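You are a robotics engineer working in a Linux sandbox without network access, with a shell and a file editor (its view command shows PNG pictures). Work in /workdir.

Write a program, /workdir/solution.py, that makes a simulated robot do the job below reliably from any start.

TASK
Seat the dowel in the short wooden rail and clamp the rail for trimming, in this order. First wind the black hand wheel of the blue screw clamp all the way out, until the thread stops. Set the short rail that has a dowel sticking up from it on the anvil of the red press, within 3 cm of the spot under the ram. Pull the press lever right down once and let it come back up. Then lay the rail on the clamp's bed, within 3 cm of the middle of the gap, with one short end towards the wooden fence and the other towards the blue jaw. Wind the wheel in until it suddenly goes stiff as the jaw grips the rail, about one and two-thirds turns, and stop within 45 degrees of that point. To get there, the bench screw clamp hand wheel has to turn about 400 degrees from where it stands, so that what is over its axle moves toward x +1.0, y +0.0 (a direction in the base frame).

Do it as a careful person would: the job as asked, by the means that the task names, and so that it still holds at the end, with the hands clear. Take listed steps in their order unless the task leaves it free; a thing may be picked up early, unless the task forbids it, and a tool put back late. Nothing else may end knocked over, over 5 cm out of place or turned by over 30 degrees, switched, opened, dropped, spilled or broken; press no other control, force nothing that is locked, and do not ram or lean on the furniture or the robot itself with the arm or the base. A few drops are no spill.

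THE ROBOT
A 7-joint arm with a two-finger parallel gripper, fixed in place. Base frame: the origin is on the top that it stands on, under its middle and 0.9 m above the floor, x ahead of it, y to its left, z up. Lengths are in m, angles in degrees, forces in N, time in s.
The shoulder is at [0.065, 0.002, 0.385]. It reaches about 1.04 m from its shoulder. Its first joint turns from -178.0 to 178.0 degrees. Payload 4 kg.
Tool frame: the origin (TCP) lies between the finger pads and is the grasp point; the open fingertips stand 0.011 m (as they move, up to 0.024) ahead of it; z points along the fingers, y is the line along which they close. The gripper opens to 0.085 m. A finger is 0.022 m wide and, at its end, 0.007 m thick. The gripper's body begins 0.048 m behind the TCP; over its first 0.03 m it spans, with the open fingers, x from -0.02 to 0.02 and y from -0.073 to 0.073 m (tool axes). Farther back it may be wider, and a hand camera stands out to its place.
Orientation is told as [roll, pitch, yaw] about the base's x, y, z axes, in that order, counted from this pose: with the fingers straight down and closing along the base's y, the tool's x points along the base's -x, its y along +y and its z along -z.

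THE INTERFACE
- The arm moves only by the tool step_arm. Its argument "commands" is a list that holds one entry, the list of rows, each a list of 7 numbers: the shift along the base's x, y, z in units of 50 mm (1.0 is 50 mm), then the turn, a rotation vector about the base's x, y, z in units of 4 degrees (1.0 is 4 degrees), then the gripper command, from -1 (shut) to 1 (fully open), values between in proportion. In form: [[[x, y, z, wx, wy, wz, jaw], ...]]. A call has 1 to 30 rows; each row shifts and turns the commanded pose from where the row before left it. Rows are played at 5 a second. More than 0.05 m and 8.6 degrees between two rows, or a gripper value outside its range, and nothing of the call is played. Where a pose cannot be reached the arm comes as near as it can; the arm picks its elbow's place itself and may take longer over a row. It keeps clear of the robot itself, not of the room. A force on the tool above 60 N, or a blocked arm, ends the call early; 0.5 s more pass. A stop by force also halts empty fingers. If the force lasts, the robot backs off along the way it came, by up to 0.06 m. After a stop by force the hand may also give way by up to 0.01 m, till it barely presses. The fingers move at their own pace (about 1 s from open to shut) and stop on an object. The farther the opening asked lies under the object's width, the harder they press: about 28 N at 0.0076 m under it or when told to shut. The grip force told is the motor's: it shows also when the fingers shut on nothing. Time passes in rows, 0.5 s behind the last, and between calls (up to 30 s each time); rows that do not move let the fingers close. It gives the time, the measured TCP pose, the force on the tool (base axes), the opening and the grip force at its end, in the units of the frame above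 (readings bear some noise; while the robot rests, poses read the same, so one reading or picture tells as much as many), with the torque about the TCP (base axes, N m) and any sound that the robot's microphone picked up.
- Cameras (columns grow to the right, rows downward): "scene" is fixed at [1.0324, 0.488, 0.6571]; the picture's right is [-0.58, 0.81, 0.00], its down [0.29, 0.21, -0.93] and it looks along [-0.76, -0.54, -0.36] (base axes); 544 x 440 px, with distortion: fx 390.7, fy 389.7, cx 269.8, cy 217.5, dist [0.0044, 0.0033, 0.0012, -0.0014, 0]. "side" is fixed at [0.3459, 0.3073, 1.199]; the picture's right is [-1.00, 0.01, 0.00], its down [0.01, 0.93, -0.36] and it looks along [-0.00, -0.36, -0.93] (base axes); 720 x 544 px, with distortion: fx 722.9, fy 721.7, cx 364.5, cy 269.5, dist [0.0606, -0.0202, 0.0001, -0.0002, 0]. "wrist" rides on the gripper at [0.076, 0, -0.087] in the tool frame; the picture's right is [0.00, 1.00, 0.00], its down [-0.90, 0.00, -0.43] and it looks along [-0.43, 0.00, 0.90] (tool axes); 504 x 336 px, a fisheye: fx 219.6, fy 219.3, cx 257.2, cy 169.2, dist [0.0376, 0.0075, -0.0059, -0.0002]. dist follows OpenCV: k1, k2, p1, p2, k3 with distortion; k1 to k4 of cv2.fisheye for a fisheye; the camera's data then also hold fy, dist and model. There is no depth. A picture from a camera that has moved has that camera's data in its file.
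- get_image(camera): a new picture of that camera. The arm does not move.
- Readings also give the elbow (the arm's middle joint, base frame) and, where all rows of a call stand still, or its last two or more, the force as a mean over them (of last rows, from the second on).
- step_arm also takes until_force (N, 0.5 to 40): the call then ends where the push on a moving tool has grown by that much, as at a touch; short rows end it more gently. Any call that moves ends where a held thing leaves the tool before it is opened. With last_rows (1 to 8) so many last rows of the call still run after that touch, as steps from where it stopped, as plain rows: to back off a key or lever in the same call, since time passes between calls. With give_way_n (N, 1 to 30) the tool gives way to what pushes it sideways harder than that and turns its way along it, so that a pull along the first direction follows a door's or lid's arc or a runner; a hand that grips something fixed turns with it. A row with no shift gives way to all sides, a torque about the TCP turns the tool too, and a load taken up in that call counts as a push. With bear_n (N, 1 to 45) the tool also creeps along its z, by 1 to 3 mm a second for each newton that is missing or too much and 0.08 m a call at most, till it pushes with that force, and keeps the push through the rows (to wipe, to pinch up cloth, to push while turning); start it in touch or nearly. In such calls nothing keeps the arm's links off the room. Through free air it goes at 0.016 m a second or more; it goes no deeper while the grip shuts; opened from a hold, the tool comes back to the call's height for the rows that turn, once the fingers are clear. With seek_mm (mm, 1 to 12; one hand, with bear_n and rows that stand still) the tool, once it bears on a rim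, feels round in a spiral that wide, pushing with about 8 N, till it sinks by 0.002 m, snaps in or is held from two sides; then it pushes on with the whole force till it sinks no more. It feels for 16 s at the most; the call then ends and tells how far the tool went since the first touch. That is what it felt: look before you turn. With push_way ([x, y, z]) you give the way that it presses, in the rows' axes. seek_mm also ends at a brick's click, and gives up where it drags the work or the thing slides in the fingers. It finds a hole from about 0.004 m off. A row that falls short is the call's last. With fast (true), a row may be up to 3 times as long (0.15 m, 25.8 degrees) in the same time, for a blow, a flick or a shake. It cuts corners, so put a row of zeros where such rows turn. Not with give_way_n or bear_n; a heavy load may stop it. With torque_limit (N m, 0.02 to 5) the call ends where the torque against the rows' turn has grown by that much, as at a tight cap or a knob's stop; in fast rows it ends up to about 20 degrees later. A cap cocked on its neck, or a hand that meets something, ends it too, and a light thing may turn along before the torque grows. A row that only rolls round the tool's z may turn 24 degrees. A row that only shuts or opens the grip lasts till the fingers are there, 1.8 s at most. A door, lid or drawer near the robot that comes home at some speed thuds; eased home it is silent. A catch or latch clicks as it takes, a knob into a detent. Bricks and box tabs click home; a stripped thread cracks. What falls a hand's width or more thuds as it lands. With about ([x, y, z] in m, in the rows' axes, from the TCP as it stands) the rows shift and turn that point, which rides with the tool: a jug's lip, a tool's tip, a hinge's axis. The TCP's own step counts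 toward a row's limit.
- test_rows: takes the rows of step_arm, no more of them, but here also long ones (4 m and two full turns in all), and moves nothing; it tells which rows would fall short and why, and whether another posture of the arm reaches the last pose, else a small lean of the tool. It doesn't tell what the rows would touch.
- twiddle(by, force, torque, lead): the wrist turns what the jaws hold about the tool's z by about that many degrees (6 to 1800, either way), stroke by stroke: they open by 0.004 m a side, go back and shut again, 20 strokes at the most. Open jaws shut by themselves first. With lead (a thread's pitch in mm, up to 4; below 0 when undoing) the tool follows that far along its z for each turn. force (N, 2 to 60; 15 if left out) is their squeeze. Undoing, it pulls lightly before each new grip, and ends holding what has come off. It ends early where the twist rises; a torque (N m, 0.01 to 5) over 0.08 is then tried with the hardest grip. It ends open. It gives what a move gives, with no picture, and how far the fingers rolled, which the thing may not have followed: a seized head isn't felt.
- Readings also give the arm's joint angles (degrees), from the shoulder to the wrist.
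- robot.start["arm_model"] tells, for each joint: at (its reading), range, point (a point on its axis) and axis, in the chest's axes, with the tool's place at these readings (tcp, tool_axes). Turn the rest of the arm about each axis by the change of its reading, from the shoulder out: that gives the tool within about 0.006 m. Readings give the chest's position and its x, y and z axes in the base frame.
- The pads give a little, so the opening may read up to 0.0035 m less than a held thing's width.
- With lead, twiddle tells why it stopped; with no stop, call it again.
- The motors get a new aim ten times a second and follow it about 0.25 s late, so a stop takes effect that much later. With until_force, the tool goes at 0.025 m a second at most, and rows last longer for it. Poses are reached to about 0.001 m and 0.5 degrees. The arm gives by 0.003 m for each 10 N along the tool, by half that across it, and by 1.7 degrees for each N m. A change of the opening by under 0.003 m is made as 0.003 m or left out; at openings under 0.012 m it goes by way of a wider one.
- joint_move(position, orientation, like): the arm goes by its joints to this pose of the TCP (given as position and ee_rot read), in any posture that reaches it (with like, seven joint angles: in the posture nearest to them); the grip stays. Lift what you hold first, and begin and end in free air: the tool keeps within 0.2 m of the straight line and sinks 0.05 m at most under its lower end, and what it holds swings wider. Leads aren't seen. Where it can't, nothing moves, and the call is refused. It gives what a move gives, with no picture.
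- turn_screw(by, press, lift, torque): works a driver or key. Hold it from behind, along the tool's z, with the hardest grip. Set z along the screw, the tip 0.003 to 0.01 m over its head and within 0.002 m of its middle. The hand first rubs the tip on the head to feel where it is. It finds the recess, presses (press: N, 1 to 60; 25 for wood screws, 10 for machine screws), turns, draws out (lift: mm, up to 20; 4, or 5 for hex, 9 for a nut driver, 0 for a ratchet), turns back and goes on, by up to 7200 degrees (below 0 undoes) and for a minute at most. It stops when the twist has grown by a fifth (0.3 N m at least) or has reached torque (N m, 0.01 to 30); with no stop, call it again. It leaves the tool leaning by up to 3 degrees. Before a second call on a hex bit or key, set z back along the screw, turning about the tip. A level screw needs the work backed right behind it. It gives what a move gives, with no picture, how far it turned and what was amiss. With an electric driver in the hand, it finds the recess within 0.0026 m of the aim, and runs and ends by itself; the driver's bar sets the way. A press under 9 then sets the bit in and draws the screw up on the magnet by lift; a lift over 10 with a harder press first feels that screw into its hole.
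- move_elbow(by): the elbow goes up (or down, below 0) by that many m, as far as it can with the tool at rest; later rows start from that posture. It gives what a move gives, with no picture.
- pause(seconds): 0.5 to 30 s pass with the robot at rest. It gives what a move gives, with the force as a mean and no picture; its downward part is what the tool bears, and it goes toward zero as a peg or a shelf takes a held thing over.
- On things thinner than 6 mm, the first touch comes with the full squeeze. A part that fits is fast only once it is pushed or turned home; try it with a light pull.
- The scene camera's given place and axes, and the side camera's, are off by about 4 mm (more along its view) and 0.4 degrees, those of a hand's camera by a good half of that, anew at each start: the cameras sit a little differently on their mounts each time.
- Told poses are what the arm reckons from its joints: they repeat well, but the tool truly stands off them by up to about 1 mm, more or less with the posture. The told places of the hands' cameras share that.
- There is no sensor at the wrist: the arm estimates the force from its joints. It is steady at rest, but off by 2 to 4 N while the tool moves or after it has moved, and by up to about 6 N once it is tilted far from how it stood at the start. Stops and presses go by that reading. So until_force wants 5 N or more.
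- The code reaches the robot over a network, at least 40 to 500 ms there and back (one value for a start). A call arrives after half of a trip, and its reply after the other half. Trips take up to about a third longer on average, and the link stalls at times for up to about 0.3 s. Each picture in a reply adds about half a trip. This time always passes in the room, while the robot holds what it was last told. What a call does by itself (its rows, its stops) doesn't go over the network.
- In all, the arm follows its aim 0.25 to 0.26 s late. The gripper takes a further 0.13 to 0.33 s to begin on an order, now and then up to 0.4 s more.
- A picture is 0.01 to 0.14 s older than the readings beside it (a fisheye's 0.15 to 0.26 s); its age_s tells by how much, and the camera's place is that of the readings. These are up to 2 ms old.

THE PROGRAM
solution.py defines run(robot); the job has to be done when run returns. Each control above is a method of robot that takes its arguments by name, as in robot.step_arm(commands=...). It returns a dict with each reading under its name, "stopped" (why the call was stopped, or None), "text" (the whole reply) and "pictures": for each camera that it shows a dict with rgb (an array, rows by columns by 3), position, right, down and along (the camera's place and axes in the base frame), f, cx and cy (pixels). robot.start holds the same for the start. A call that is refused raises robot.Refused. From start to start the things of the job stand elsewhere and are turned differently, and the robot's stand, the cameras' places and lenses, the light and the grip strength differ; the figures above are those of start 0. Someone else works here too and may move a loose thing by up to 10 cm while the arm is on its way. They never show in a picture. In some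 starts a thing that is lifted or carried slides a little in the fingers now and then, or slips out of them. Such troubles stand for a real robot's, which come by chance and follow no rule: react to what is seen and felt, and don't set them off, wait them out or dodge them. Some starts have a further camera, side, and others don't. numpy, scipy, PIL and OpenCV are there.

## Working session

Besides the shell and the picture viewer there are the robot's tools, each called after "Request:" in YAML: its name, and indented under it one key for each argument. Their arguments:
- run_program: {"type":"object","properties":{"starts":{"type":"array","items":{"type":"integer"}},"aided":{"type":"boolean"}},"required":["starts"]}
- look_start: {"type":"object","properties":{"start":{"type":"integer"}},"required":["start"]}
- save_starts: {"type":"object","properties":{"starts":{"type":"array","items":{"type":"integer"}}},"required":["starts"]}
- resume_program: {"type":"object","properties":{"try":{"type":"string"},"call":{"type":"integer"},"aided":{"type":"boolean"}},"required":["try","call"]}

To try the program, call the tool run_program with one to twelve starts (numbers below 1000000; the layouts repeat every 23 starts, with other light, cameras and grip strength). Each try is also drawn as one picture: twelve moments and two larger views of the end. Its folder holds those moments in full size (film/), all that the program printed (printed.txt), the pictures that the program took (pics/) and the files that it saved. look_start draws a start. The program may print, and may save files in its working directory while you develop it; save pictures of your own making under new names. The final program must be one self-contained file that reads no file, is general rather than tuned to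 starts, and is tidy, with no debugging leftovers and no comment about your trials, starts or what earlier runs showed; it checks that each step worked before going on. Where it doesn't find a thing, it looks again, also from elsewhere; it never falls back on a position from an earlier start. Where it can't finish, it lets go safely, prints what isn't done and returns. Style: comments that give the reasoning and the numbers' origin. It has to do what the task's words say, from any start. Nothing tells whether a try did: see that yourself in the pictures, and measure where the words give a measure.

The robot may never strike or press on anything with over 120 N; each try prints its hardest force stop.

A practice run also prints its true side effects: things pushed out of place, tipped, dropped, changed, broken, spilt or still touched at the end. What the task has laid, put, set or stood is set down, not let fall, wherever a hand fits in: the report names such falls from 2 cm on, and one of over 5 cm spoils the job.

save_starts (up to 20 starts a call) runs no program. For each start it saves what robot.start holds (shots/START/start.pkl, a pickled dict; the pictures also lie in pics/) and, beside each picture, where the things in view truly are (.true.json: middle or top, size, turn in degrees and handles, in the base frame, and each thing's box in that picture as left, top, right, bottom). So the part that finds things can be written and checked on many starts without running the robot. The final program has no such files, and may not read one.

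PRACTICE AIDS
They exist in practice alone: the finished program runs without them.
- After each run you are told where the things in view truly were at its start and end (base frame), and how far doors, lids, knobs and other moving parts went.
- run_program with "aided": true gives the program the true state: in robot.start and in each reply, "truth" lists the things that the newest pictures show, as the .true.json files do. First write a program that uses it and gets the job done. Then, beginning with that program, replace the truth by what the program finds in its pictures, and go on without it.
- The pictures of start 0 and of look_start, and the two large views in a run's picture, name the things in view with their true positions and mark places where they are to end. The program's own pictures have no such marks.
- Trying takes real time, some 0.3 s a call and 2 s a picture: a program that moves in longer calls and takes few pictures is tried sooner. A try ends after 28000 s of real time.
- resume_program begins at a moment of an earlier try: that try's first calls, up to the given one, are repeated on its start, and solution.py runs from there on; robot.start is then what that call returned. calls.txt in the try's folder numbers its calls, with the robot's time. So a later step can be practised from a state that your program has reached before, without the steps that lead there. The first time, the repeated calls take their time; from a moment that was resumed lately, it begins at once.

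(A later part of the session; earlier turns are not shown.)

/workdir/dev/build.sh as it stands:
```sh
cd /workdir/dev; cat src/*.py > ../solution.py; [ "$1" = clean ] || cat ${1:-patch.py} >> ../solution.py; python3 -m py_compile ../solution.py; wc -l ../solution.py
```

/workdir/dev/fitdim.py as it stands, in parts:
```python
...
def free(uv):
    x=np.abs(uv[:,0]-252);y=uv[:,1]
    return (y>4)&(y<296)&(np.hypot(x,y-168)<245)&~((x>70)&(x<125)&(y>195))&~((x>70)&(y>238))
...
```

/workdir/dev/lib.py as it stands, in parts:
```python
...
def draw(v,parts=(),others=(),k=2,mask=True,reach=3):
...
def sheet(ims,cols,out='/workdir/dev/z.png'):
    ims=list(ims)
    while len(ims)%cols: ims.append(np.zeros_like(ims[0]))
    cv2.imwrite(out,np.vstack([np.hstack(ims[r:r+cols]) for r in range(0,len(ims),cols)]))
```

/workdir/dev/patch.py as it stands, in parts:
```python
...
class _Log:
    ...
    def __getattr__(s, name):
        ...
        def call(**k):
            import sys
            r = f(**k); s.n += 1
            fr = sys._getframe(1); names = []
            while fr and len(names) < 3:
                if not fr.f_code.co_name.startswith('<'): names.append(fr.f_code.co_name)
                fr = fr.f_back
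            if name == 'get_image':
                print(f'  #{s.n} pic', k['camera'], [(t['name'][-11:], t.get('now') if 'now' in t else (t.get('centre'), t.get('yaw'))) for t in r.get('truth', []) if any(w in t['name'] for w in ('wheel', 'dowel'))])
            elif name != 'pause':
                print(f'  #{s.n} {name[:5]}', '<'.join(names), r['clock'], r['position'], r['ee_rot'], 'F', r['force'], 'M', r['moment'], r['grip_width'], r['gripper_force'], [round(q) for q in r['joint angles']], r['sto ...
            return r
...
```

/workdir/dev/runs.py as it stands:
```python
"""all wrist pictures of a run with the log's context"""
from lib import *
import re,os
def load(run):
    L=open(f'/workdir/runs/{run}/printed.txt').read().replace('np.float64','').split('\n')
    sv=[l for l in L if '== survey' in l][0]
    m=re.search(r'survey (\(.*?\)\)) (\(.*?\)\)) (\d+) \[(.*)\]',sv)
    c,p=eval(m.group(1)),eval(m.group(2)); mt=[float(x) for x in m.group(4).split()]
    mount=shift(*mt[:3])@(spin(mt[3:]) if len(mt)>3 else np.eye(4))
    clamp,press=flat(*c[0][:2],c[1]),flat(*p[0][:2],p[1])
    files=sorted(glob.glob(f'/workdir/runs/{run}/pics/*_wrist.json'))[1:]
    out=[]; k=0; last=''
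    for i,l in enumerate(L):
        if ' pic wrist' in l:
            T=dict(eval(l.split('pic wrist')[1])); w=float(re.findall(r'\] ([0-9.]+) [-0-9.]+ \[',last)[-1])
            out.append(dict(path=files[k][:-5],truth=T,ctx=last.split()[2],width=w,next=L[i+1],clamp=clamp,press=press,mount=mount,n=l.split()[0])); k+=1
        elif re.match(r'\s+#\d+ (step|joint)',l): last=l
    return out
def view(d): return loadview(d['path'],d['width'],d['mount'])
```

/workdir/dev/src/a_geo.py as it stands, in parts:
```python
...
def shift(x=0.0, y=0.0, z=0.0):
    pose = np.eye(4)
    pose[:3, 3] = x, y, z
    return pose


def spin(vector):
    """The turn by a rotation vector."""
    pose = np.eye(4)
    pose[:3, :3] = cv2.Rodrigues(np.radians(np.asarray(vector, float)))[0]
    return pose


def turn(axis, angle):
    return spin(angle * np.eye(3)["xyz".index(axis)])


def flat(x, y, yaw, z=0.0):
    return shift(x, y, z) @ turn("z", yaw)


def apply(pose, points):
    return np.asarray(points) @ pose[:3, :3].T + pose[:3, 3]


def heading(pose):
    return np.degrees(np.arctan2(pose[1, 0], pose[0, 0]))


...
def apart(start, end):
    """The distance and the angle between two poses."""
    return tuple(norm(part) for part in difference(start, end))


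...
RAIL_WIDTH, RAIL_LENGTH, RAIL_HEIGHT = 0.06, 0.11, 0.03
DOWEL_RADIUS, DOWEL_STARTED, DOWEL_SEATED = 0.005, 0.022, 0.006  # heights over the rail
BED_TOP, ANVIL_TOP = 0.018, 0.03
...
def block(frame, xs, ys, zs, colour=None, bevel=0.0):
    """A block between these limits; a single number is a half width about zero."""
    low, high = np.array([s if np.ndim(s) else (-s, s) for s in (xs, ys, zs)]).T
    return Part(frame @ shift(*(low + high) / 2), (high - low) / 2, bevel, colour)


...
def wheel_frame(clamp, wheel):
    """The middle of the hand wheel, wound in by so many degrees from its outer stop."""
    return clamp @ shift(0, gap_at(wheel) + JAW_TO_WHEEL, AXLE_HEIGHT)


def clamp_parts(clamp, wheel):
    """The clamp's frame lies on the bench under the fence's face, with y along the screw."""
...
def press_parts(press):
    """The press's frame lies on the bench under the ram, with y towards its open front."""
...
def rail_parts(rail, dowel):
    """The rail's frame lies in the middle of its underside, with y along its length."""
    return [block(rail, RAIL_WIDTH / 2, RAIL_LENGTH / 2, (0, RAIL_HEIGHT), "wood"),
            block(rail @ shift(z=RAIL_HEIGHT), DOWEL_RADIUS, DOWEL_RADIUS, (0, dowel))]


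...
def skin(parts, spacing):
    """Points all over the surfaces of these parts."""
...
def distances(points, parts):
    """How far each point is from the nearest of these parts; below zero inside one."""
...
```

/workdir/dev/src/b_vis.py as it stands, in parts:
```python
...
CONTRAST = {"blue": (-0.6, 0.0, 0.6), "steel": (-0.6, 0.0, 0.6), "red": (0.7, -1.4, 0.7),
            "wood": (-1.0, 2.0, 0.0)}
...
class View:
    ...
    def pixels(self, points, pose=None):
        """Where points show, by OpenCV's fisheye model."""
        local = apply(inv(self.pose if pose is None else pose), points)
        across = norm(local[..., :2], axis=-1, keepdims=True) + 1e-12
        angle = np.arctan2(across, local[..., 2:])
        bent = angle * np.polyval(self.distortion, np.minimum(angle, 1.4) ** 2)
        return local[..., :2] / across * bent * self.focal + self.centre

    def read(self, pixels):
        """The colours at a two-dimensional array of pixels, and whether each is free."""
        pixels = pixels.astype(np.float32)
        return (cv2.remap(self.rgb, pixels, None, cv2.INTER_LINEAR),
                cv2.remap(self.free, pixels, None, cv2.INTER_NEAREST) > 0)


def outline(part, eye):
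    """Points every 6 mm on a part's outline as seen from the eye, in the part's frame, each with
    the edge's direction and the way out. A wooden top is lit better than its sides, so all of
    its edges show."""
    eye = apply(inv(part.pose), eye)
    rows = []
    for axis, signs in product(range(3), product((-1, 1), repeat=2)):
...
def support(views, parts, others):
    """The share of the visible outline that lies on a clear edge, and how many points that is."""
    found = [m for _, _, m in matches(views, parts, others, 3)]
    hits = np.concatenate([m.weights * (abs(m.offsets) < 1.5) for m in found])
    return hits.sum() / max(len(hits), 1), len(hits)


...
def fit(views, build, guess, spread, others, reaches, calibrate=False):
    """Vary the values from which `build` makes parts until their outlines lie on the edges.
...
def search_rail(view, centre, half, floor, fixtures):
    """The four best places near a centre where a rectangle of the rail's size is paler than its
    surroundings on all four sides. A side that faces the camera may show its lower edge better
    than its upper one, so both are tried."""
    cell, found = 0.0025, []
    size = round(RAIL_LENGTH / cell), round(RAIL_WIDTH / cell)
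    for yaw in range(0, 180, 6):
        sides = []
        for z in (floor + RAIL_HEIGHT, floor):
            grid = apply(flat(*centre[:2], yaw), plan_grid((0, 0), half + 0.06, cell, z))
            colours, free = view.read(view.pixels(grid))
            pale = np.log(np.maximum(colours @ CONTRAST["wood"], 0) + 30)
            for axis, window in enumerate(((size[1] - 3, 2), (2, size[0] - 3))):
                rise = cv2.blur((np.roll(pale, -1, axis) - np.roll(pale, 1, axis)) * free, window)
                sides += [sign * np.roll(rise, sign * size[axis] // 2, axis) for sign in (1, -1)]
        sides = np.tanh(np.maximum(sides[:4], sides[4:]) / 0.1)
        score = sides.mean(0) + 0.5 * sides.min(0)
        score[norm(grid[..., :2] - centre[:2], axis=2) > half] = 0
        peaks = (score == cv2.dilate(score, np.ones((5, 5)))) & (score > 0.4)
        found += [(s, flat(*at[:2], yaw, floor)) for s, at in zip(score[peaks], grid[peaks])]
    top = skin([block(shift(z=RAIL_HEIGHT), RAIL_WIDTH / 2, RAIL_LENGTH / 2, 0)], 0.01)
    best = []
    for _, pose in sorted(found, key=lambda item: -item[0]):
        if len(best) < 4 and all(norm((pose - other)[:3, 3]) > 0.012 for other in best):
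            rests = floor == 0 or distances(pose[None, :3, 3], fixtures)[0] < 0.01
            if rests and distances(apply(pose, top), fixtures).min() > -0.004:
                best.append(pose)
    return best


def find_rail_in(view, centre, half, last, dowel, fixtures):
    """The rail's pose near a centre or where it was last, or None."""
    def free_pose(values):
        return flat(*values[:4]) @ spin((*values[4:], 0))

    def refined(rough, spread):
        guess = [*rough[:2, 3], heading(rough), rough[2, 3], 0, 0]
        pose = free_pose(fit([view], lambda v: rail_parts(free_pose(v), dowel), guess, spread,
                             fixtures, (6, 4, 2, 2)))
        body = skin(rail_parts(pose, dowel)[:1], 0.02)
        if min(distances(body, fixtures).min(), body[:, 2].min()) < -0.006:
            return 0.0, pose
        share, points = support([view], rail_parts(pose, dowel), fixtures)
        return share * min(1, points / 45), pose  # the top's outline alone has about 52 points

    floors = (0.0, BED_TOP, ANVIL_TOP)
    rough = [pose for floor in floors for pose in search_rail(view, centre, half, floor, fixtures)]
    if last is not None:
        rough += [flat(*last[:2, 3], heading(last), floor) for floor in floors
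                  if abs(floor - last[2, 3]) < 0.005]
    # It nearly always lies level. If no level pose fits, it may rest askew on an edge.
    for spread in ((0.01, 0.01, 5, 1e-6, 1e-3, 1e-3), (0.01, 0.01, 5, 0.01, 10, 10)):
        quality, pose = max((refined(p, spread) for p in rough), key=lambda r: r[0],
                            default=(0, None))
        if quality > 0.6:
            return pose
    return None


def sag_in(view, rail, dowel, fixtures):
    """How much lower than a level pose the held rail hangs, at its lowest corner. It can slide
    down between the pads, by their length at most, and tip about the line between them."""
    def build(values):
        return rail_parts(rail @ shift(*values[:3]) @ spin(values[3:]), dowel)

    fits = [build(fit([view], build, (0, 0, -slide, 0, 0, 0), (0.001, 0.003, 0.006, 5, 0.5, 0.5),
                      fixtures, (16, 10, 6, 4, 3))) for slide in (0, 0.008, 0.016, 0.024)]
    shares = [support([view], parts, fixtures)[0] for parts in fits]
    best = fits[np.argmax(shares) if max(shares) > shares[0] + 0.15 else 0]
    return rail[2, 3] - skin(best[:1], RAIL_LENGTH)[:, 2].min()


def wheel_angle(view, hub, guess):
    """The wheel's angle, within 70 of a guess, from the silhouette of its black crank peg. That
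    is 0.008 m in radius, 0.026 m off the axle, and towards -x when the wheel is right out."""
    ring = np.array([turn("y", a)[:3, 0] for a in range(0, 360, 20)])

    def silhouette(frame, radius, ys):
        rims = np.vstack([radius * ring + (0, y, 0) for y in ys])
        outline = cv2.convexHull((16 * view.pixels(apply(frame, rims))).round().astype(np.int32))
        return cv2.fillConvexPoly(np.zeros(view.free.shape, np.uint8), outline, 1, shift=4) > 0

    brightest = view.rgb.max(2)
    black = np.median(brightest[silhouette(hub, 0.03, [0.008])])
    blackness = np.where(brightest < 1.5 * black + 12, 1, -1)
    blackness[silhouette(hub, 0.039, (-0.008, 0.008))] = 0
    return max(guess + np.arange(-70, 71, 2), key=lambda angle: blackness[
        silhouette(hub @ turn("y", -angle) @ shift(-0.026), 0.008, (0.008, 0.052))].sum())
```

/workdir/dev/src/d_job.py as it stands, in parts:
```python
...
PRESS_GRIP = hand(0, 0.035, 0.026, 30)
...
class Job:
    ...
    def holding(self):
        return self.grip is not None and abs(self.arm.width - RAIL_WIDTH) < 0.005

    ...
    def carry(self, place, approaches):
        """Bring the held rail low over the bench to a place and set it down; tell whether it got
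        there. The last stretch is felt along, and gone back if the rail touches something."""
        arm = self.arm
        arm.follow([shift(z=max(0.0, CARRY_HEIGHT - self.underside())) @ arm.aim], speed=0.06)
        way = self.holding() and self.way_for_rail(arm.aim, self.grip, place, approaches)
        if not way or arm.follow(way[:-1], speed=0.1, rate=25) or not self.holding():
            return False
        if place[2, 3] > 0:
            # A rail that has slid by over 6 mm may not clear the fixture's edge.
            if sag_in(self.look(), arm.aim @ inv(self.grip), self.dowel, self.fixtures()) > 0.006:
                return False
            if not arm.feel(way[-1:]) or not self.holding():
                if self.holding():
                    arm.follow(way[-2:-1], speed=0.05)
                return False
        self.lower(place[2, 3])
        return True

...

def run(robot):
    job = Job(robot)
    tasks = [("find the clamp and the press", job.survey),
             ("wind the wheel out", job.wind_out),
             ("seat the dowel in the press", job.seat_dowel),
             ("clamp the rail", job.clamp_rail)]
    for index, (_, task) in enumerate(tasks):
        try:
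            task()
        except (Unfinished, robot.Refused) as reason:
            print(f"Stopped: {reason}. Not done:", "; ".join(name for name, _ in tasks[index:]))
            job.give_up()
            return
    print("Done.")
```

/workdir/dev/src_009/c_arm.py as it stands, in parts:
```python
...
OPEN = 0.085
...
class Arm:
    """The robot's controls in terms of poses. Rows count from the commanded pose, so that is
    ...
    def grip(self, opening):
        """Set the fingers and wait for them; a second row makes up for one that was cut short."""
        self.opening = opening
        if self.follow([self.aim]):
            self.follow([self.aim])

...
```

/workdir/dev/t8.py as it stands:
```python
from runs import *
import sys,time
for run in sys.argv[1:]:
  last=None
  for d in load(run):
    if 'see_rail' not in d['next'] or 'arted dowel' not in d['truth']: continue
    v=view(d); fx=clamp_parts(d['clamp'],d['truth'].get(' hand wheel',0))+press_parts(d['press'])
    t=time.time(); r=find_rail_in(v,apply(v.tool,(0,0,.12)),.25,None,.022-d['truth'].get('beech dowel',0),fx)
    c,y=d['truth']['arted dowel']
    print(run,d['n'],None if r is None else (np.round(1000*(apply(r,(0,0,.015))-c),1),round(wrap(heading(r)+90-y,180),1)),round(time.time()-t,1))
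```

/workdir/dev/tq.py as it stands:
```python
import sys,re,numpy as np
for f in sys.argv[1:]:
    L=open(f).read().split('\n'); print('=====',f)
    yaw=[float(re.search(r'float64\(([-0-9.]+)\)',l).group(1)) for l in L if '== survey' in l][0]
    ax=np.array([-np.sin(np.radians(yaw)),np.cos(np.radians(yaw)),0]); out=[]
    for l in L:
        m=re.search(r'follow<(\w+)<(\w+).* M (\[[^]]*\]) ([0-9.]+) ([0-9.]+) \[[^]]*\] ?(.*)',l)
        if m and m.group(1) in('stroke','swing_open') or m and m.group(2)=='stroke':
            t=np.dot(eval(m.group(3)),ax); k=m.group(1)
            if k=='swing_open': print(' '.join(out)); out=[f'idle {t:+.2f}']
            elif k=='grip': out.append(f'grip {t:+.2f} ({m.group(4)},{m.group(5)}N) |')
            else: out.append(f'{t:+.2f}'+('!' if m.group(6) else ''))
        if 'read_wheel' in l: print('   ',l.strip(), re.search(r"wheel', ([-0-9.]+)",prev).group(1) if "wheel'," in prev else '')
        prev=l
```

View /workdir/dev/z.png

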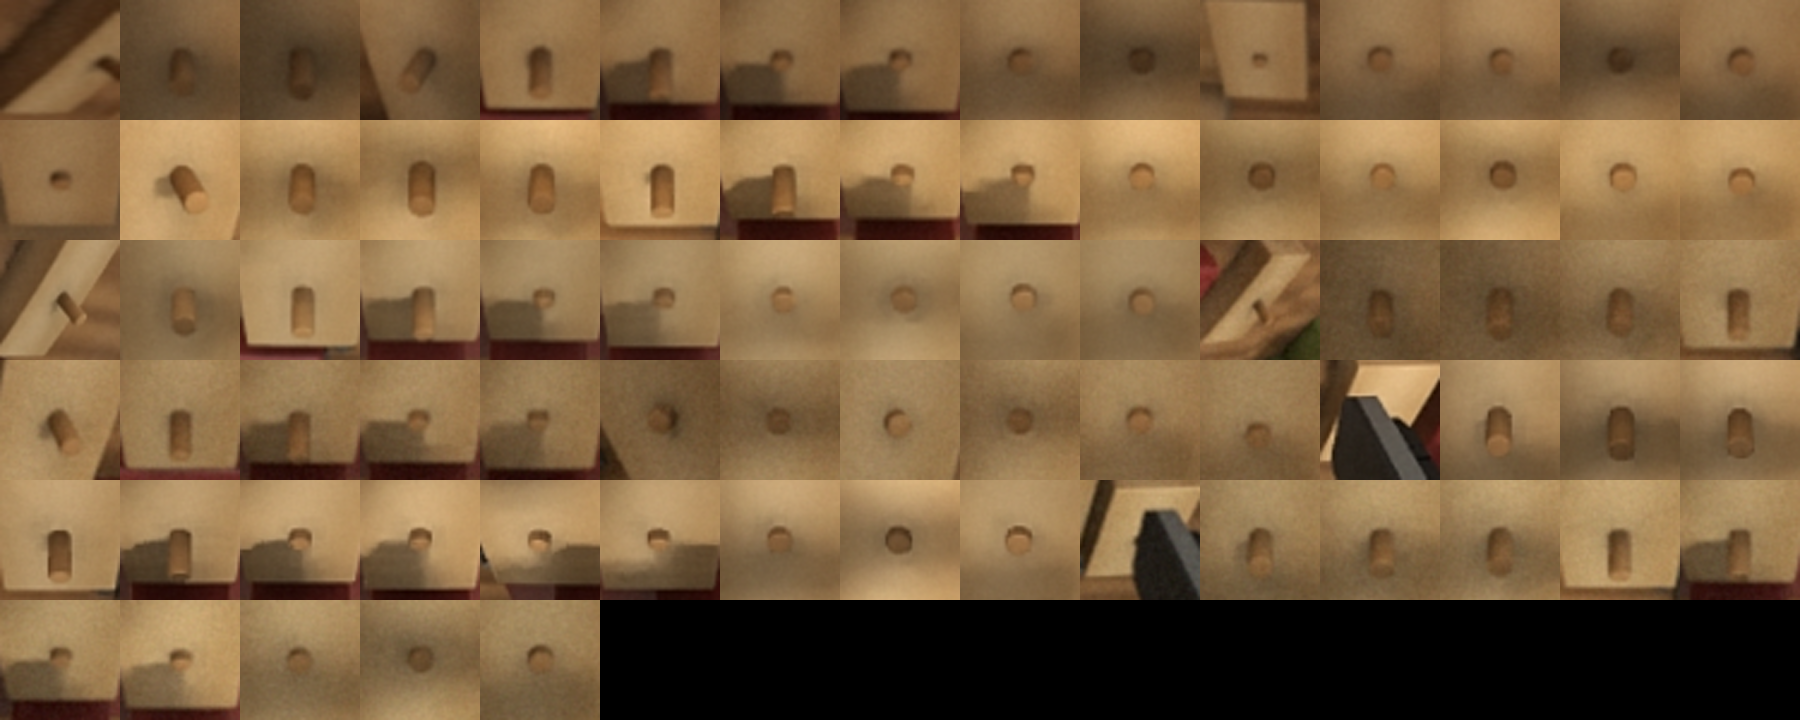

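```bash
cd /workdir/dev && python3 - <<'E'
p='src/b_vis.py'; s=open(p).read()
s=s.replace('''                cv2.remap(self.free, pixels, None, cv2.INTER_NEAREST) > 0)
''','''                cv2.remap(self.free, pixels, None, cv2.INTER_NEAREST) > 0)

    def cylinder(self, frame, radius, ends):
        """The mask of the pixels covered by a cylinder along a frame's z."""
        angles = np.radians(np.arange(0, 360, 20))
        rims = [(radius * np.cos(a), radius * np.sin(a), z) for a, z in product(angles, ends)]
        hull = cv2.convexHull((16 * self.pixels(apply(frame, rims))).round().astype(np.int32))
        return cv2.fillConvexPoly(np.zeros(self.free.shape, np.uint8), hull, 1, shift=4) > 0
''')
a=s.index("    top = skin([block(shift(z=RAIL_HEIGHT)"); b=s.index("def sag_in(")
s=s[:a]+'''    best = []
    for _, pose in sorted(found, key=lambda item: -item[0]):
        if (len(best) < 4 and all(norm((pose - other)[:3, 3]) > 0.012 for other in best)
                and could_lie(pose, fixtures)):
            best.append(pose)
    return best


def could_lie(rail, fixtures):
    """Whether a rough, level pose has something under it and its top in the open."""
    top = skin([block(rail @ shift(z=RAIL_HEIGHT), RAIL_WIDTH / 2, RAIL_LENGTH / 2, 0)], 0.01)
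    rests = rail[2, 3] == 0 or distances(rail[None, :3, 3], fixtures)[0] < 0.01
    return rests and distances(top, fixtures).min() > -0.004


def dowel_shows(view, rail, dowel):
    """The beech dowel is 0.4 to 0.7 times as pale as the rail's top around it."""
    top, pale = rail @ shift(z=RAIL_HEIGHT), view.rgb @ CONTRAST["wood"]
    inside = view.cylinder(top, DOWEL_RADIUS - 0.001, (0, dowel)) & (view.free > 0)
    around = view.cylinder(top, 0.014, [0]) & ~view.cylinder(top, DOWEL_RADIUS + 0.002, (0, dowel))
    return inside.any() and around.any() and 0 < pale[inside].mean() < 0.8 * np.median(pale[around])


def find_rail_in(view, centre, half, last, dowel, fixtures):
    """The pose of the rail with the dowel, near a centre or where it was last, or None."""
    def refined(rough, spread, reaches):
        def pose_of(values):
            return rough @ shift(*values[:3]) @ spin(values[3:])

        pose = pose_of(fit([view], lambda values: rail_parts(pose_of(values), dowel), np.zeros(6),
                           spread, fixtures, reaches))
        body = skin(rail_parts(pose, dowel)[:1], 0.008)
        sunk = min(distances(body, fixtures).min(), body[:, 2].min()) < -0.006
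        if sunk or not dowel_shows(view, pose, dowel):
            return 0.0, pose
        share, points = support([view], rail_parts(pose, dowel), fixtures)
        return share * min(1, points / 45), pose  # the top's outline alone has about 52 points

    floors = (0.0, BED_TOP, ANVIL_TOP)
    level = [pose for floor in floors for pose in search_rail(view, centre, half, floor, fixtures)]
    if last is not None:
        level += [pose for pose in (flat(*last[:2, 3], heading(last), z) for z in floors)
                  if could_lie(pose, fixtures)]
    # It nearly always lies level. After a fall it may rest with an end or a side on an edge,
    # which is 0.018 to 0.03 m high and so tips it by about 20.
    askew = [flat(*pose[:2, 3], heading(pose), z) @ turn(axis, sign * 20) for pose in level
             for axis, z in (("x", 0.019), ("y", 0.011)) for sign in (-1, 1)]
    for roughs, spread, reaches in ((level, (0.01, 0.01, 1e-6, 1e-3, 1e-3, 5), (6, 4, 2, 2)),
                                    (level + askew, [0.01] * 3 + [10, 10, 5], (12, 8, 5, 3, 2))):
        quality, pose = max((refined(rough, spread, reaches) for rough in roughs),
                            key=lambda result: result[0], default=(0, None))
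        if quality > 0.6:
            return pose
    return None


'''+s[b:]
a=s.index("    ring = np.array([turn(\"y\", a)")
s=s[:a]+'''    axle, brightest = hub @ turn("x", -90), view.rgb.max(2)
    black = np.median(brightest[view.cylinder(axle, 0.03, [0.008])])
    blackness = np.where(brightest < 1.5 * black + 12, 1, -1)
    blackness[view.cylinder(axle, 0.039, (-0.008, 0.008))] = 0
    return max(guess + np.arange(-70, 71, 2), key=lambda angle: blackness[
        view.cylinder(axle @ turn("z", -angle) @ shift(-0.026), 0.008, (0.008, 0.052))].sum())


'''
open(p,'w').write(s)
p='src/d_job.py'; s=open(p).read()
s=s.replace('''        if self.holding():
            self.rail = arm.tool @ inv(self.grip)
''','''        if self.grip is not None:
            self.rail = arm.tool @ inv(self.grip)
''')
open(p,'w').write(s)
s=open('patch.py').read()
s=s.replace("(t.get('centre'), t.get('yaw'))","(t.get('centre'), t.get('yaw'), t.get('tilt'))")
open('patch.py','w').write(s)
open('drop.py','w').write(s.replace("def run(robot):",'''DROPS = {'press': [0.115, 0.095, 0.078], 'clamp': [0.137, 0.125, 0.114]}
_feel = Arm.feel
def _feel2(self, poses):
    import sys
    fr = sys._getframe(1)
    if fr.f_code.co_name == 'carry':
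        job = fr.f_locals['self']; kind = 'press' if job.grip is PRESS_GRIP else 'clamp'
        if DROPS[kind]:
            d = DROPS[kind].pop(0); left = apart(self.aim, poses[-1])[0]
            d -= 0.008 if kind == 'clamp' else 0
            pose = self.aim.copy(); pose[:3, 3] = poses[-1][:3, 3] + (self.aim - poses[-1])[:3, 3] * d / left
            _feel(self, [pose]); print('  == DROP', kind, d); self.grip(OPEN)
            return False
    return _feel(self, poses)
Arm.feel = _feel2
def run(robot):'''))
E
sed -i "s/c,y=d\['truth'\]\['arted dowel'\]/c,y=d['truth']['arted dowel'][:2]/; s/print(run,d\['n'\],None if r is None else (np.round(1000\*(apply(r,(0,0,.015))-c),1),round(wrap(heading(r)+90-y,180),1)),round(time.time()-t,1))/e=None if r is None else 1000*(apply(r,(0,0,.015))-c)\n    if r is None or norm(e)>5 or r[2,2]<.999: print(run,d['n'],e,None if r is None else (round(wrap(heading(r)+90-y,180),1),round(np.degrees(np.arccos(min(1,r[2,2]))))),d['truth']['arted dowel'],round(time.time()-t,1))/" t8.py; python3 t8.py 010_start4 010_start8 010_start9 010_start10; python3 - <<'E'
import sys; sys.path.insert(0,'/workdir/dev')
from runs import *
for run in ['010_start4','010_start9']:
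  for d in load(run):
    if 'read_wheel' in d['next']:
        w=d['truth'][' hand wheel']; print(w, wheel_angle(view(d),wheel_frame(d['clamp'],w),w+15))
E
bash build.sh drop.py
```

```text
010_start4 #21 None None ([0.51, 0.534, 0.015], 135.0) 2.7
010_start4 #269 None None ([0.336, 0.103, 0.033], 135.0) 2.5
010_start4 #272 None None ([0.336, 0.103, 0.033], 135.0) 2.7
010_start8 #243 None None ([0.307, -0.165, 0.033], 90.0) 2.7
010_start9 #23 [-309.7789  140.6868   33.3234] (np.float64(-81.2), 22) ([0.48, -0.449, 0.015], 45.0) 3.0
010_start10 #18 [-287.5346 -301.6865   34.2176] (np.float64(-82.1), 21) ([0.596, 0.466, 0.015], 135.0) 2.9
010_start10 #255 None None ([0.335, 0.101, 0.033], 135.0) 2.9
400.0 401.0
0.1 3.0999999999999996
0.1 3.0999999999999996
602.4 599.4
400.0 403.0
0.0 5.0
0.0 5.0
603.7 600.7
1182 ../solution.py
```

```bash
cd /workdir/dev && cat > t11.py <<'E'
from runs import *
import sys
ims=[]
for run,n in [('010_start9','#23'),('010_start10','#18')]:
  for d in load(run):
    if d['n']!=n: continue
    v=view(d); fx=clamp_parts(d['clamp'],400)+press_parts(d['press'])
    r=find_rail_in(v,apply(v.tool,(0,0,.12)),.25,None,.022,fx)
    print(inv(d['clamp'])@r, support([v],rail_parts(r,.022),fx))
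    ims.append(draw(v,rail_parts(r,.022),fx,k=2))
sheet(ims,2)
E
python3 t11.py
```

```text
[[-0.1401 -0.9887 -0.0531  0.0368]
 [ 0.9232 -0.1111 -0.3679  0.1265]
 [ 0.3578 -0.1005  0.9284  0.0344]
 [ 0.      0.      0.      1.    ]] (np.float64(0.6231295184966423), 73)
[[-0.123  -0.9906 -0.0594  0.0358]
 [ 0.9278 -0.0936 -0.361   0.1236]
 [ 0.3521 -0.0995  0.9307  0.0353]
 [ 0.      0.      0.      1.    ]] (np.float64(0.6217676641235654), 72)
```

View /workdir/dev/z.png

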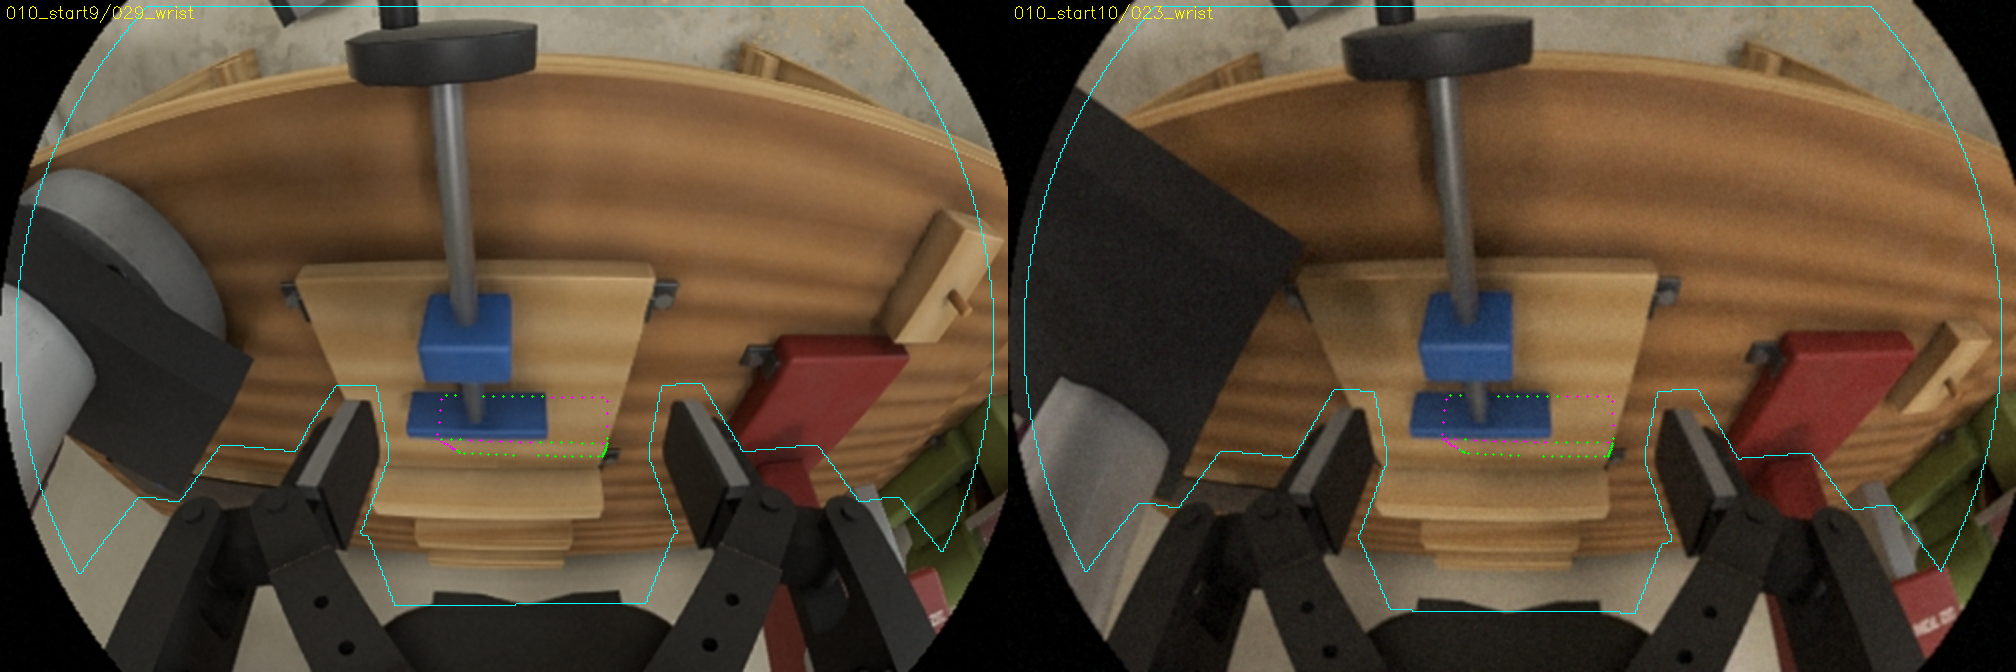

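```bash
cd /workdir/dev && python3 - <<'E'
p='src/b_vis.py'; s=open(p).read()
s=s.replace('''        body = skin(rail_parts(pose, dowel)[:1], 0.008)
        sunk = min(distances(body, fixtures).min(), body[:, 2].min()) < -0.006
        if sunk or not dowel_shows(view, pose, dowel):
''','''        body = rail_parts(pose, dowel)[:1]
        surface = skin(body, 0.01)
        overlap = -min(distances(surface, fixtures).min(), distances(solid, body).min(),
                       surface[:, 2].min())
        if overlap > 0.007 or not dowel_shows(view, pose, dowel):
''')
s=s.replace('''    floors = (0.0, BED_TOP, ANVIL_TOP)
    level =''','''    floors, solid = (0.0, BED_TOP, ANVIL_TOP), skin(fixtures, 0.01)
    level =''')
open(p,'w').write(s)
E
python3 t8.py 010_start4 010_start8 010_start9 010_start10; bash build.sh drop.py
```

```text
010_start4 #21 None None ([0.51, 0.534, 0.015], 135.0) 2.9
010_start4 #269 None None ([0.336, 0.103, 0.033], 135.0) 2.4
010_start4 #272 None None ([0.336, 0.103, 0.033], 135.0) 2.6
010_start8 #243 None None ([0.307, -0.165, 0.033], 90.0) 2.7
010_start9 #23 None None ([0.48, -0.449, 0.015], 45.0) 2.7
010_start10 #18 None None ([0.596, 0.466, 0.015], 135.0) 2.6
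010_start10 #255 None None ([0.335, 0.101, 0.033], 135.0) 2.9
1184 ../solution.py
```

Request:
run_program:
  starts: [1,3]
  aided: true

```text
start 1: the program ran to its end; ended at 831 s after 428 calls; force stops 0; side effects: none; picture: runs/011_start1/film.png
truly, at the start (base frame, m): bench screw clamp hand wheel middle [0.297, 0.142, 0.04], turned to 400.0 degrees (shut 0.0, open 1800.0); rail with a started dowel middle [0.56, 0.045, 0.015], turned 90.0 degrees; press anvil top [0.6, -0.12, 0.03], turned 180.0 degrees; dowel press lever middle [0.551, -0.165, 0.348], turned to -0.0 degrees (shut 0.0, open 100.0); clamp bed top [0.3, -0.165, 0.018], turned 180.0 degrees; tile levelling wedge middle [0.162, -0.481, 0.516], turned 177.0 degrees; mending plate middle [0.164, -0.485, 0.436], turned 179.0 degrees; mending plate middle [0.131, -0.483, 0.436], turned 179.0 degrees; second left screw drawer middle [0.146, -0.515, 0.525], slid to 0.0 (shut 0.0, open 0.125); top left screw drawer middle [0.146, -0.515, 0.598], slid to 0.0 (shut 0.0, open 0.125); third left screw drawer middle [0.146, -0.515, 0.452], slid to 0.0 (shut 0.0, open 0.125); brass cabinet knob middle [0.061, -0.469, 0.521], turned -162.0 degrees; lag screw middle [0.164, -0.485, 0.369], turned 177.0 degrees; magnetic catch middle [0.052, -0.462, 0.441], turned 179.0 degrees; lag screw middle [0.128, -0.485, 0.369], turned -178.0 degrees; bottom left screw drawer middle [0.146, -0.515, 0.379], slid to 0.0 (shut 0.0, open 0.125)
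truly, at the end (base frame, m): bench screw clamp hand wheel middle [0.301, 0.138, 0.045], turned to 603.8 degrees (shut 0.0, open 1800.0); rail with a started dowel middle [0.309, -0.165, 0.033], turned 90.0 degrees; press anvil top [0.6, -0.12, 0.03], turned 180.0 degrees; dowel press lever middle [0.551, -0.165, 0.348], turned to -0.0 degrees (shut 0.0, open 100.0); clamp bed top [0.3, -0.165, 0.018], turned 180.0 degrees; beech dowel middle [0.309, -0.165, 0.039], slid to 0.016 (shut 0.0, open 0.016); bench screw clamp jaw middle [0.3, -0.053, 0.039], slid to 0.0134 (shut 0.0, open 0.04); pine block with wet glue on its edge middle [0.3, -0.4, 0.019], turned 0.0 degrees; dowel press ram middle [0.6, -0.12, 0.22], slid to 0.0 (shut 0.0, open 0.056); plain pine block middle [0.3, -0.5, 0.019], turned 0.0 degrees; lag screw middle [0.164, -0.485, 0.369], turned 177.0 degrees
truly, parts that move: bench screw clamp hand wheel turns from 0 (shut) to 1800 (open) degrees: 400 at the start, 0 to 603.8 on the way, 603.8 at the end; dowel press lever turns from 0 (shut) to 100 (open) degrees: -0 at the start, -0 to 79.7 on the way, -0 at the end; second left screw drawer slides from 0 (shut) to 125 (open) mm: 0 at the start, 0 to 0 on the way, 0 at the end; top left screw drawer slides from 0 (shut) to 125 (open) mm: 0 at the start, 0 to 0 on the way, 0 at the end; third left screw drawer slides from 0 (shut) to 125 (open) mm: 0 at the start, 0 to 0 on the way, 0 at the end; bottom left screw drawer slides from 0 (shut) to 125 (open) mm: 0 at the start, 0 to 0 on the way, 0 at the end; dowel press ram slides from 0 (shut) to 56 (open) mm: -0 at the start, -0 to 44.6 on the way, 0 at the end; beech dowel slides from 0 (shut) to 16 (open) mm: 0 at the start, 0 to 16 on the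 way, 16 at the end
oke<wind 810.2 [0.3029, 0.143, 0.044] [-57.1, -7.7, -77.6] F [0.9, 1.3, 3.1] M [0.05, -0.21, 0.3] 0.0696 27.4 [14, 77, -18, 80, 9, 83, 64] 
  #414 step_ follow<stroke<wind 811.2 [0.3027, 0.1429, 0.0442] [-53.0, -8.6, -78.2] F [2.4, 1.0, 2.3] M [0.04, -0.22, 0.24] 0.0696 27.7 [14, 74, -18, 84, 10, 78, 62] 
  #415 step_ follow<stroke<wind 812.2 [0.3027, 0.1428, 0.0446] [-49.4, -9.3, -78.8] F [2.3, 0.1, 3.8] M [-0.03, 0.01, 0.12] 0.0696 27.6 [14, 72, -18, 87, 10, 73, 61] 
  #416 step_ follow<stroke<wind 813.3 [0.3025, 0.1427, 0.0447] [-45.7, -10.0, -79.4] F [1.8, 0.4, 2.3] M [0.09, -0.25, 0.16] 0.0696 27.9 [15, 69, -18, 91, 11, 69, 59] 
  #417 step_ follow<stroke<wind 814.3 [0.3019, 0.1427, 0.0447] [-42.9, -10.7, -79.8] F [3.0, 1.5, 0.2] M [-0.13, 0.75, 0.05] 0.0696 27.5 [16, 67, -17, 93, 12, 66, 58] 
  #418 step_ follow<stroke<wind 815.4 [0.301, 0.1427, 0.0438] [-39.8, -11.3, -80.5] F [3.5, 1.7, -1.8] M [0.04, 1.39, 0.11] 0.0701 27.9 [17, 65, -17, 96, 12, 62, 56] 
  #419 step_ follow<grip<wind 816.8 [0.3017, 0.1425, 0.0452] [-37.1, -11.4, -81.0] F [-0.6, -0.1, 2.6] M [0.16, -0.16, 0.12] 0.0852 0.0 [17, 64, -16, 99, 13, 59, 55] 
  #420 step_ follow<swing_open<wind 817.9 [0.3012, 0.1421, 0.0448] [-33.2, -12.4, -81.4] F [-1.5, -0.1, 2.1] M [0.14, -0.25, 0.15] 0.0852 0.0 [19, 61, -15, 102, 14, 54, 52] 
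  #421 step_ follow<draw_back<wind 819.7 [0.3527, 0.1683, 0.128] [-32.9, -12.2, -81.5] F [-1.9, 0.1, 2.9] M [0.12, -0.34, 0.17] 0.0852 0.1 [18, 55, -18, 92, 11, 71, 55] 
  #422 joint swing_to<raise_elbow<wind 821.4 [0.3532, 0.1655, 0.1286] [-33.2, -12.8, -81.4] F [-2.5, 0.1, 2.6] M [0.13, -0.47, 0.06] 0.0852 0.0 [27, 53, -2, 92, 1, 70, 65] 
  #424 pic wrist [(' hand wheel', 603.8), ('arted dowel', ([0.309, -0.165, 0.033], 90.0, 0)), ('press lever', -0.0), ('beech dowel', 0.016), ('l press ram', 0.0)]
  == read_wheel 600
  #425 step_ follow<travel<find_rail 826.4 [0.3099, -0.1372, 0.1498] [0.4, -14.6, -90.0] F [-0.9, 1.0, 2.1] M [-0.09, -0.19, 0.01] 0.0852 0.0 [2, 28, 21, 142, 31, 8, 76] 
  #426 joint swing_to<raise_elbow<travel 829.2 [0.31, -0.1377, 0.1505] [-0.3, -14.7, -89.8] F [-2.4, 1.6, 2.2] M [0.02, -0.23, 0.03] 0.0852 0.0 [-14, 28, 0, 141, 60, 17, 45] 
  #428 pic wrist [(' hand wheel', 603.8), ('arted dowel', ([0.309, -0.165, 0.033], 90.0, 0)), ('press lever', -0.0), ('beech dowel', 0.016), ('l press ram', 0.0)]
  == see_rail True ([0.3095, -0.1632, 0.018], np.float64(0.1), np.float64(0.0))
The rail is clamped; the wheel went stiff after 600 degrees.
Done.

start 3: the program ran to its end; ended at 140 s after 89 calls; force stops 0; side effects: none; picture: runs/011_start3/film.png
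truly, at the start (base frame, m): bench screw clamp hand wheel middle [0.11, 0.311, 0.04], turned to 400.0 degrees (shut 0.0, open 1800.0); rail with a started dowel middle [0.371, 0.383, 0.015], turned 135.0 degrees; press anvil top [0.509, 0.339, 0.03], turned -135.0 degrees; dowel press lever middle [0.506, 0.272, 0.348], turned to -0.0 degrees (shut 0.0, open 100.0); clamp bed top [0.329, 0.095, 0.018], turned -135.0 degrees
truly, at the end (base frame, m): bench screw clamp hand wheel middle [0.103, 0.317, 0.042], turned to 0.0 degrees (shut 0.0, open 1800.0); rail with a started dowel middle [0.371, 0.383, 0.015], turned 135.0 degrees; press anvil top [0.509, 0.339, 0.03], turned -135.0 degrees; dowel press lever middle [0.506, 0.272, 0.348], turned to -0.0 degrees (shut 0.0, open 100.0); clamp bed top [0.329, 0.095, 0.018], turned -135.0 degrees; beech dowel middle [0.371, 0.383, 0.037], slid to 0.0 (shut 0.0, open 0.016); bench screw clamp jaw middle [0.24, 0.184, 0.039], slid to 0.0 (shut 0.0, open 0.04); dowel press ram middle [0.509, 0.339, 0.22], slid to -0.0 (shut 0.0, open 0.056)
truly, parts that move: bench screw clamp hand wheel turns from 0 (shut) to 1800 (open) degrees: 400 at the start, -0 to 400 on the way, 0 at the end; dowel press lever turns from 0 (shut) to 100 (open) degrees: -0 at the start, -0 to -0 on the way, -0 at the end; dowel press ram slides from 0 (shut) to 56 (open) mm: -0 at the start, -0 to -0 on the way, -0 at the end; beech dowel slides from 0 (shut) to 16 (open) mm: 0 at the start, 0 to 0 on the way, 0 at the end; bench screw clamp jaw slides from 0 (shut) to 40 (open) mm: 8.9 at the start, 0 to 8.9 on the way, 0 at the end
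-10, 87, 3, 68, 60] 
  #75 step_ follow<stroke<wind 123.7 [0.1068, 0.3237, 0.0463] [-44.1, -10.7, -34.7] F [1.3, -4.1, 0.2] M [0.64, 0.01, -0.12] 0.07 19.4 [69, 69, -10, 83, 2, 73, 62] 
  #76 step_ follow<stroke<wind 124.6 [0.107, 0.3239, 0.0462] [-47.0, -10.3, -34.4] F [0.0, -5.6, 0.7] M [1.27, -0.64, -0.29] 0.0695 18.5 [69, 71, -11, 80, 2, 77, 63] 
  #77 step_ follow<stroke<wind 125.6 [0.1069, 0.3239, 0.0453] [-50.9, -9.8, -33.5] F [0.3, -6.5, -0.9] M [1.21, -0.4, -0.25] 0.0707 21.1 [68, 74, -11, 76, 1, 82, 64] 
  #78 step_ follow<stroke<wind 126.5 [0.1079, 0.3247, 0.046] [-54.6, -8.9, -32.7] F [1.2, -4.4, 0.1] M [0.99, -0.6, -0.09] 0.0712 22.4 [68, 77, -12, 72, 1, 86, 66] 
  #79 step_ follow<stroke<wind 127.4 [0.1079, 0.3249, 0.0455] [-59.3, -7.6, -32.2] F [1.3, -5.1, 0.6] M [0.91, -0.11, -0.35] 0.072 23.2 [67, 80, -12, 67, 1, 92, 67] 
  #80 step_ follow<stroke<wind 128.4 [0.1072, 0.3248, 0.0448] [-63.1, -6.8, -31.6] F [1.1, -1.9, 0.4] M [0.72, -0.14, -0.19] 0.0715 23.5 [67, 83, -13, 63, 0, 97, 68] 
  #81 step_ follow<stroke<wind 129.3 [0.107, 0.3247, 0.0443] [-67.2, -5.9, -31.0] F [0.8, -4.8, -1.5] M [0.72, -0.07, -0.22] 0.0712 22.3 [66, 87, -13, 58, 0, 102, 69] 
  #82 step_ follow<grip<wind 130.8 [0.1068, 0.3249, 0.0441] [-68.6, -5.4, -30.9] F [-1.2, -2.2, 0.3] M [0.37, 0.36, -0.18] 0.0853 0.1 [66, 88, -13, 57, 0, 104, 70] 
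  #83 step_ follow<swing_open<wind 132.5 [0.1053, 0.3233, 0.0469] [-32.8, -12.7, -36.9] F [-0.6, -0.9, -1.2] M [0.22, 0.34, -0.07] 0.0848 0.0 [73, 62, -8, 93, 3, 60, 58] 
  #84 step_ follow<draw_back<wind 134.4 [0.1232, 0.3782, 0.1285] [-32.9, -12.6, -36.8] F [-0.9, -1.3, -1.4] M [0.17, 0.2, 0.04] 0.0853 0.1 [72, 57, -9, 82, 3, 76, 58] 
  #85 joint swing_to<raise_elbow<wind 135.7 [0.1221, 0.3766, 0.1281] [-33.0, -12.6, -36.8] F [0.0, -1.3, -1.8] M [0.3, 0.31, 0.0] 0.0848 0.1 [78, 56, 0, 82, -4, 76, 64] 
  #87 pic wrist [(' hand wheel', 0.0), ('arted dowel', ([0.371, 0.383, 0.015], 135.0, 0)), ('press lever', -0.0), ('beech dowel', 0.0), ('l press ram', -0.0)]
  == read_wheel -84
Stopped: the wheel did not come to its outer stop. Not done: wind the wheel out; seat the dowel in the press; clamp the rail
  #88 step_ follow<grip<give_up 138.2 [0.1223, 0.3766, 0.1281] [-33.0, -12.6, -36.8] F [0.0, -1.3, -1.8] M [0.3, 0.3, 0.01] 0.0848 0.1 [78, 56, 0, 82, -4, 76, 64] 
  #89 step_ follow<draw_back<give_up 139.8 [0.1368, 0.4202, 0.1933] [-32.9, -12.6, -36.8] F [-0.5, -1.3, -1.3] M [0.44, 0.19, 0.11] 0.0848 0.0 [77, 55, 0, 70, -3, 90, 63]
```

```bash
cd /workdir && python3 dev/tq.py runs/011_start3/printed.txt; grep -E 'stroke<wind' runs/011_start3/printed.txt | tail -26 | sed -e 's/step_ follow<//; s/\[[-0-9, ]*\] *$//' | cut -c1-150
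```

```text
===== runs/011_start3/printed.txt
    == read_wheel 403 400.0

idle -0.18 grip -0.21 (0.0715,22.6N) | -0.07
idle -0.11 grip -0.08 (0.0707,22.0N) | -0.15
idle -0.28 grip -0.13 (0.0712,22.6N) | +0.02
idle -0.07 grip -0.14 (0.0715,23.0N) | +0.03
idle +0.06 grip +0.03 (0.07,22.8N) | +0.18
idle +0.20 grip +0.18 (0.0715,23.2N) | -0.11 -0.12 -0.09 -0.09 -0.18 -0.86 -0.59 -0.56 -1.00 -1.10 -1.19 -1.08 -0.30 -0.80
idle -0.17 grip -0.10 (0.0715,22.3N) | -1.01 -0.84 -0.78 -0.35 -0.84 -1.25 -1.36 -1.31 -0.91 -1.17 -0.74 -0.45 -1.35 -1.14 -1.12 -0.72 -0.61 -0.56
    == read_wheel -84 0.0
  #53 stroke<wind 99.5 [0.1074, 0.3219, 0.0462] [-39.9, -11.6, -35.5] F [1.3, -4.2, -1.1] M [0.65, -0.18, -0.09] 0.0707 21.9 
  #54 stroke<wind 100.4 [0.1077, 0.3226, 0.0464] [-44.1, -10.9, -34.5] F [1.5, -4.2, -0.6] M [0.62, -0.17, -0.07] 0.07 18.8 
  #55 stroke<wind 101.4 [0.108, 0.3228, 0.0461] [-47.0, -10.1, -34.3] F [1.7, -3.1, -1.3] M [0.99, -0.42, -0.35] 0.0695 18.4 
  #56 stroke<wind 102.3 [0.1078, 0.3228, 0.0455] [-50.9, -9.8, -33.2] F [1.9, -2.5, -1.7] M [1.05, -0.51, -0.11] 0.0707 20.8 
  #57 stroke<wind 103.2 [0.1079, 0.323, 0.0452] [-54.7, -8.7, -32.9] F [2.3, -5.2, -1.0] M [1.19, -0.49, -0.16] 0.0712 22.5 
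  #58 stroke<wind 104.1 [0.108, 0.3235, 0.0451] [-59.3, -7.9, -32.0] F [2.8, -4.3, 0.1] M [1.08, -0.44, -0.23] 0.0715 22.6 
  #59 stroke<wind 105.2 [0.1077, 0.3234, 0.0446] [-63.4, -6.8, -31.4] F [1.9, -3.1, -0.8] M [0.46, 0.04, -0.17] 0.0715 22.9 
  #60 stroke<wind 106.2 [0.1081, 0.3239, 0.0443] [-67.2, -5.8, -31.2] F [3.1, -2.6, -0.6] M [1.02, -0.11, -0.42] 0.0712 22.2 
  #64 stroke<wind 113.4 [0.1039, 0.3202, 0.0464] [1.8, -15.2, -45.5] F [-2.7, -3.5, -1.4] M [0.76, -0.67, 0.11] 0.0715 23.4 
  #65 stroke<wind 114.3 [0.1041, 0.3204, 0.0463] [-2.3, -15.0, -44.4] F [-1.8, -3.8, -1.1] M [0.84, -0.34, 0.1] 0.0715 22.2 
  #66 stroke<wind 115.3 [0.1044, 0.3207, 0.0469] [-6.6, -14.9, -43.3] F [-2.0, -3.5, -0.3] M [0.77, -0.33, 0.03] 0.0712 21.8 
  #67 stroke<wind 116.2 [0.1047, 0.321, 0.0471] [-11.6, -14.9, -42.0] F [-2.1, -1.3, -1.2] M [0.29, -0.2, 0.0] 0.0705 20.7 
  #68 stroke<wind 117.2 [0.1051, 0.3213, 0.0472] [-15.4, -14.5, -41.0] F [-1.8, -4.3, -1.5] M [0.77, -0.42, 0.01] 0.0695 18.5 
  #69 stroke<wind 118.1 [0.1052, 0.3217, 0.0468] [-18.3, -14.3, -40.4] F [-3.8, -4.5, -0.9] M [0.9, -0.87, 0.05] 0.07 20.1 
  #70 stroke<wind 119.0 [0.1054, 0.3218, 0.0465] [-22.7, -13.8, -39.3] F [-3.7, -4.9, -0.7] M [1.1, -0.82, 0.06] 0.0712 22.2 
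  #71 stroke<wind 119.9 [0.1056, 0.322, 0.0464] [-26.8, -13.3, -38.4] F [-2.5, -5.3, -0.6] M [1.16, -0.69, -0.04] 0.0715 23.1 
  #72 stroke<wind 120.8 [0.1059, 0.322, 0.0461] [-31.1, -13.0, -37.4] F [-1.3, -4.7, -1.6] M [0.83, -0.46, -0.1] 0.0715 22.8 
  #73 stroke<wind 121.8 [0.1063, 0.3225, 0.0464] [-35.2, -12.2, -36.6] F [-0.7, -5.0, 1.3] M [1.04, -0.61, -0.05] 0.0715 22.6 
  #74 stroke<wind 122.7 [0.1066, 0.3233, 0.0464] [-39.8, -11.6, -35.7] F [-0.4, -4.4, 0.7] M [0.82, -0.22, -0.14] 0.0707 21.6 
  #75 stroke<wind 123.7 [0.1068, 0.3237, 0.0463] [-44.1, -10.7, -34.7] F [1.3, -4.1, 0.2] M [0.64, 0.01, -0.12] 0.07 19.4 
  #76 stroke<wind 124.6 [0.107, 0.3239, 0.0462] [-47.0, -10.3, -34.4] F [0.0, -5.6, 0.7] M [1.27, -0.64, -0.29] 0.0695 18.5 
  #77 stroke<wind 125.6 [0.1069, 0.3239, 0.0453] [-50.9, -9.8, -33.5] F [0.3, -6.5, -0.9] M [1.21, -0.4, -0.25] 0.0707 21.1 
  #78 stroke<wind 126.5 [0.1079, 0.3247, 0.046] [-54.6, -8.9, -32.7] F [1.2, -4.4, 0.1] M [0.99, -0.6, -0.09] 0.0712 22.4 
  #79 stroke<wind 127.4 [0.1079, 0.3249, 0.0455] [-59.3, -7.6, -32.2] F [1.3, -5.1, 0.6] M [0.91, -0.11, -0.35] 0.072 23.2 
  #80 stroke<wind 128.4 [0.1072, 0.3248, 0.0448] [-63.1, -6.8, -31.6] F [1.1, -1.9, 0.4] M [0.72, -0.14, -0.19] 0.0715 23.5 
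  #81 stroke<wind 129.3 [0.107, 0.3247, 0.0443] [-67.2, -5.9, -31.0] F [0.8, -4.8, -1.5] M [0.72, -0.07, -0.22] 0.0712 22.3 
```

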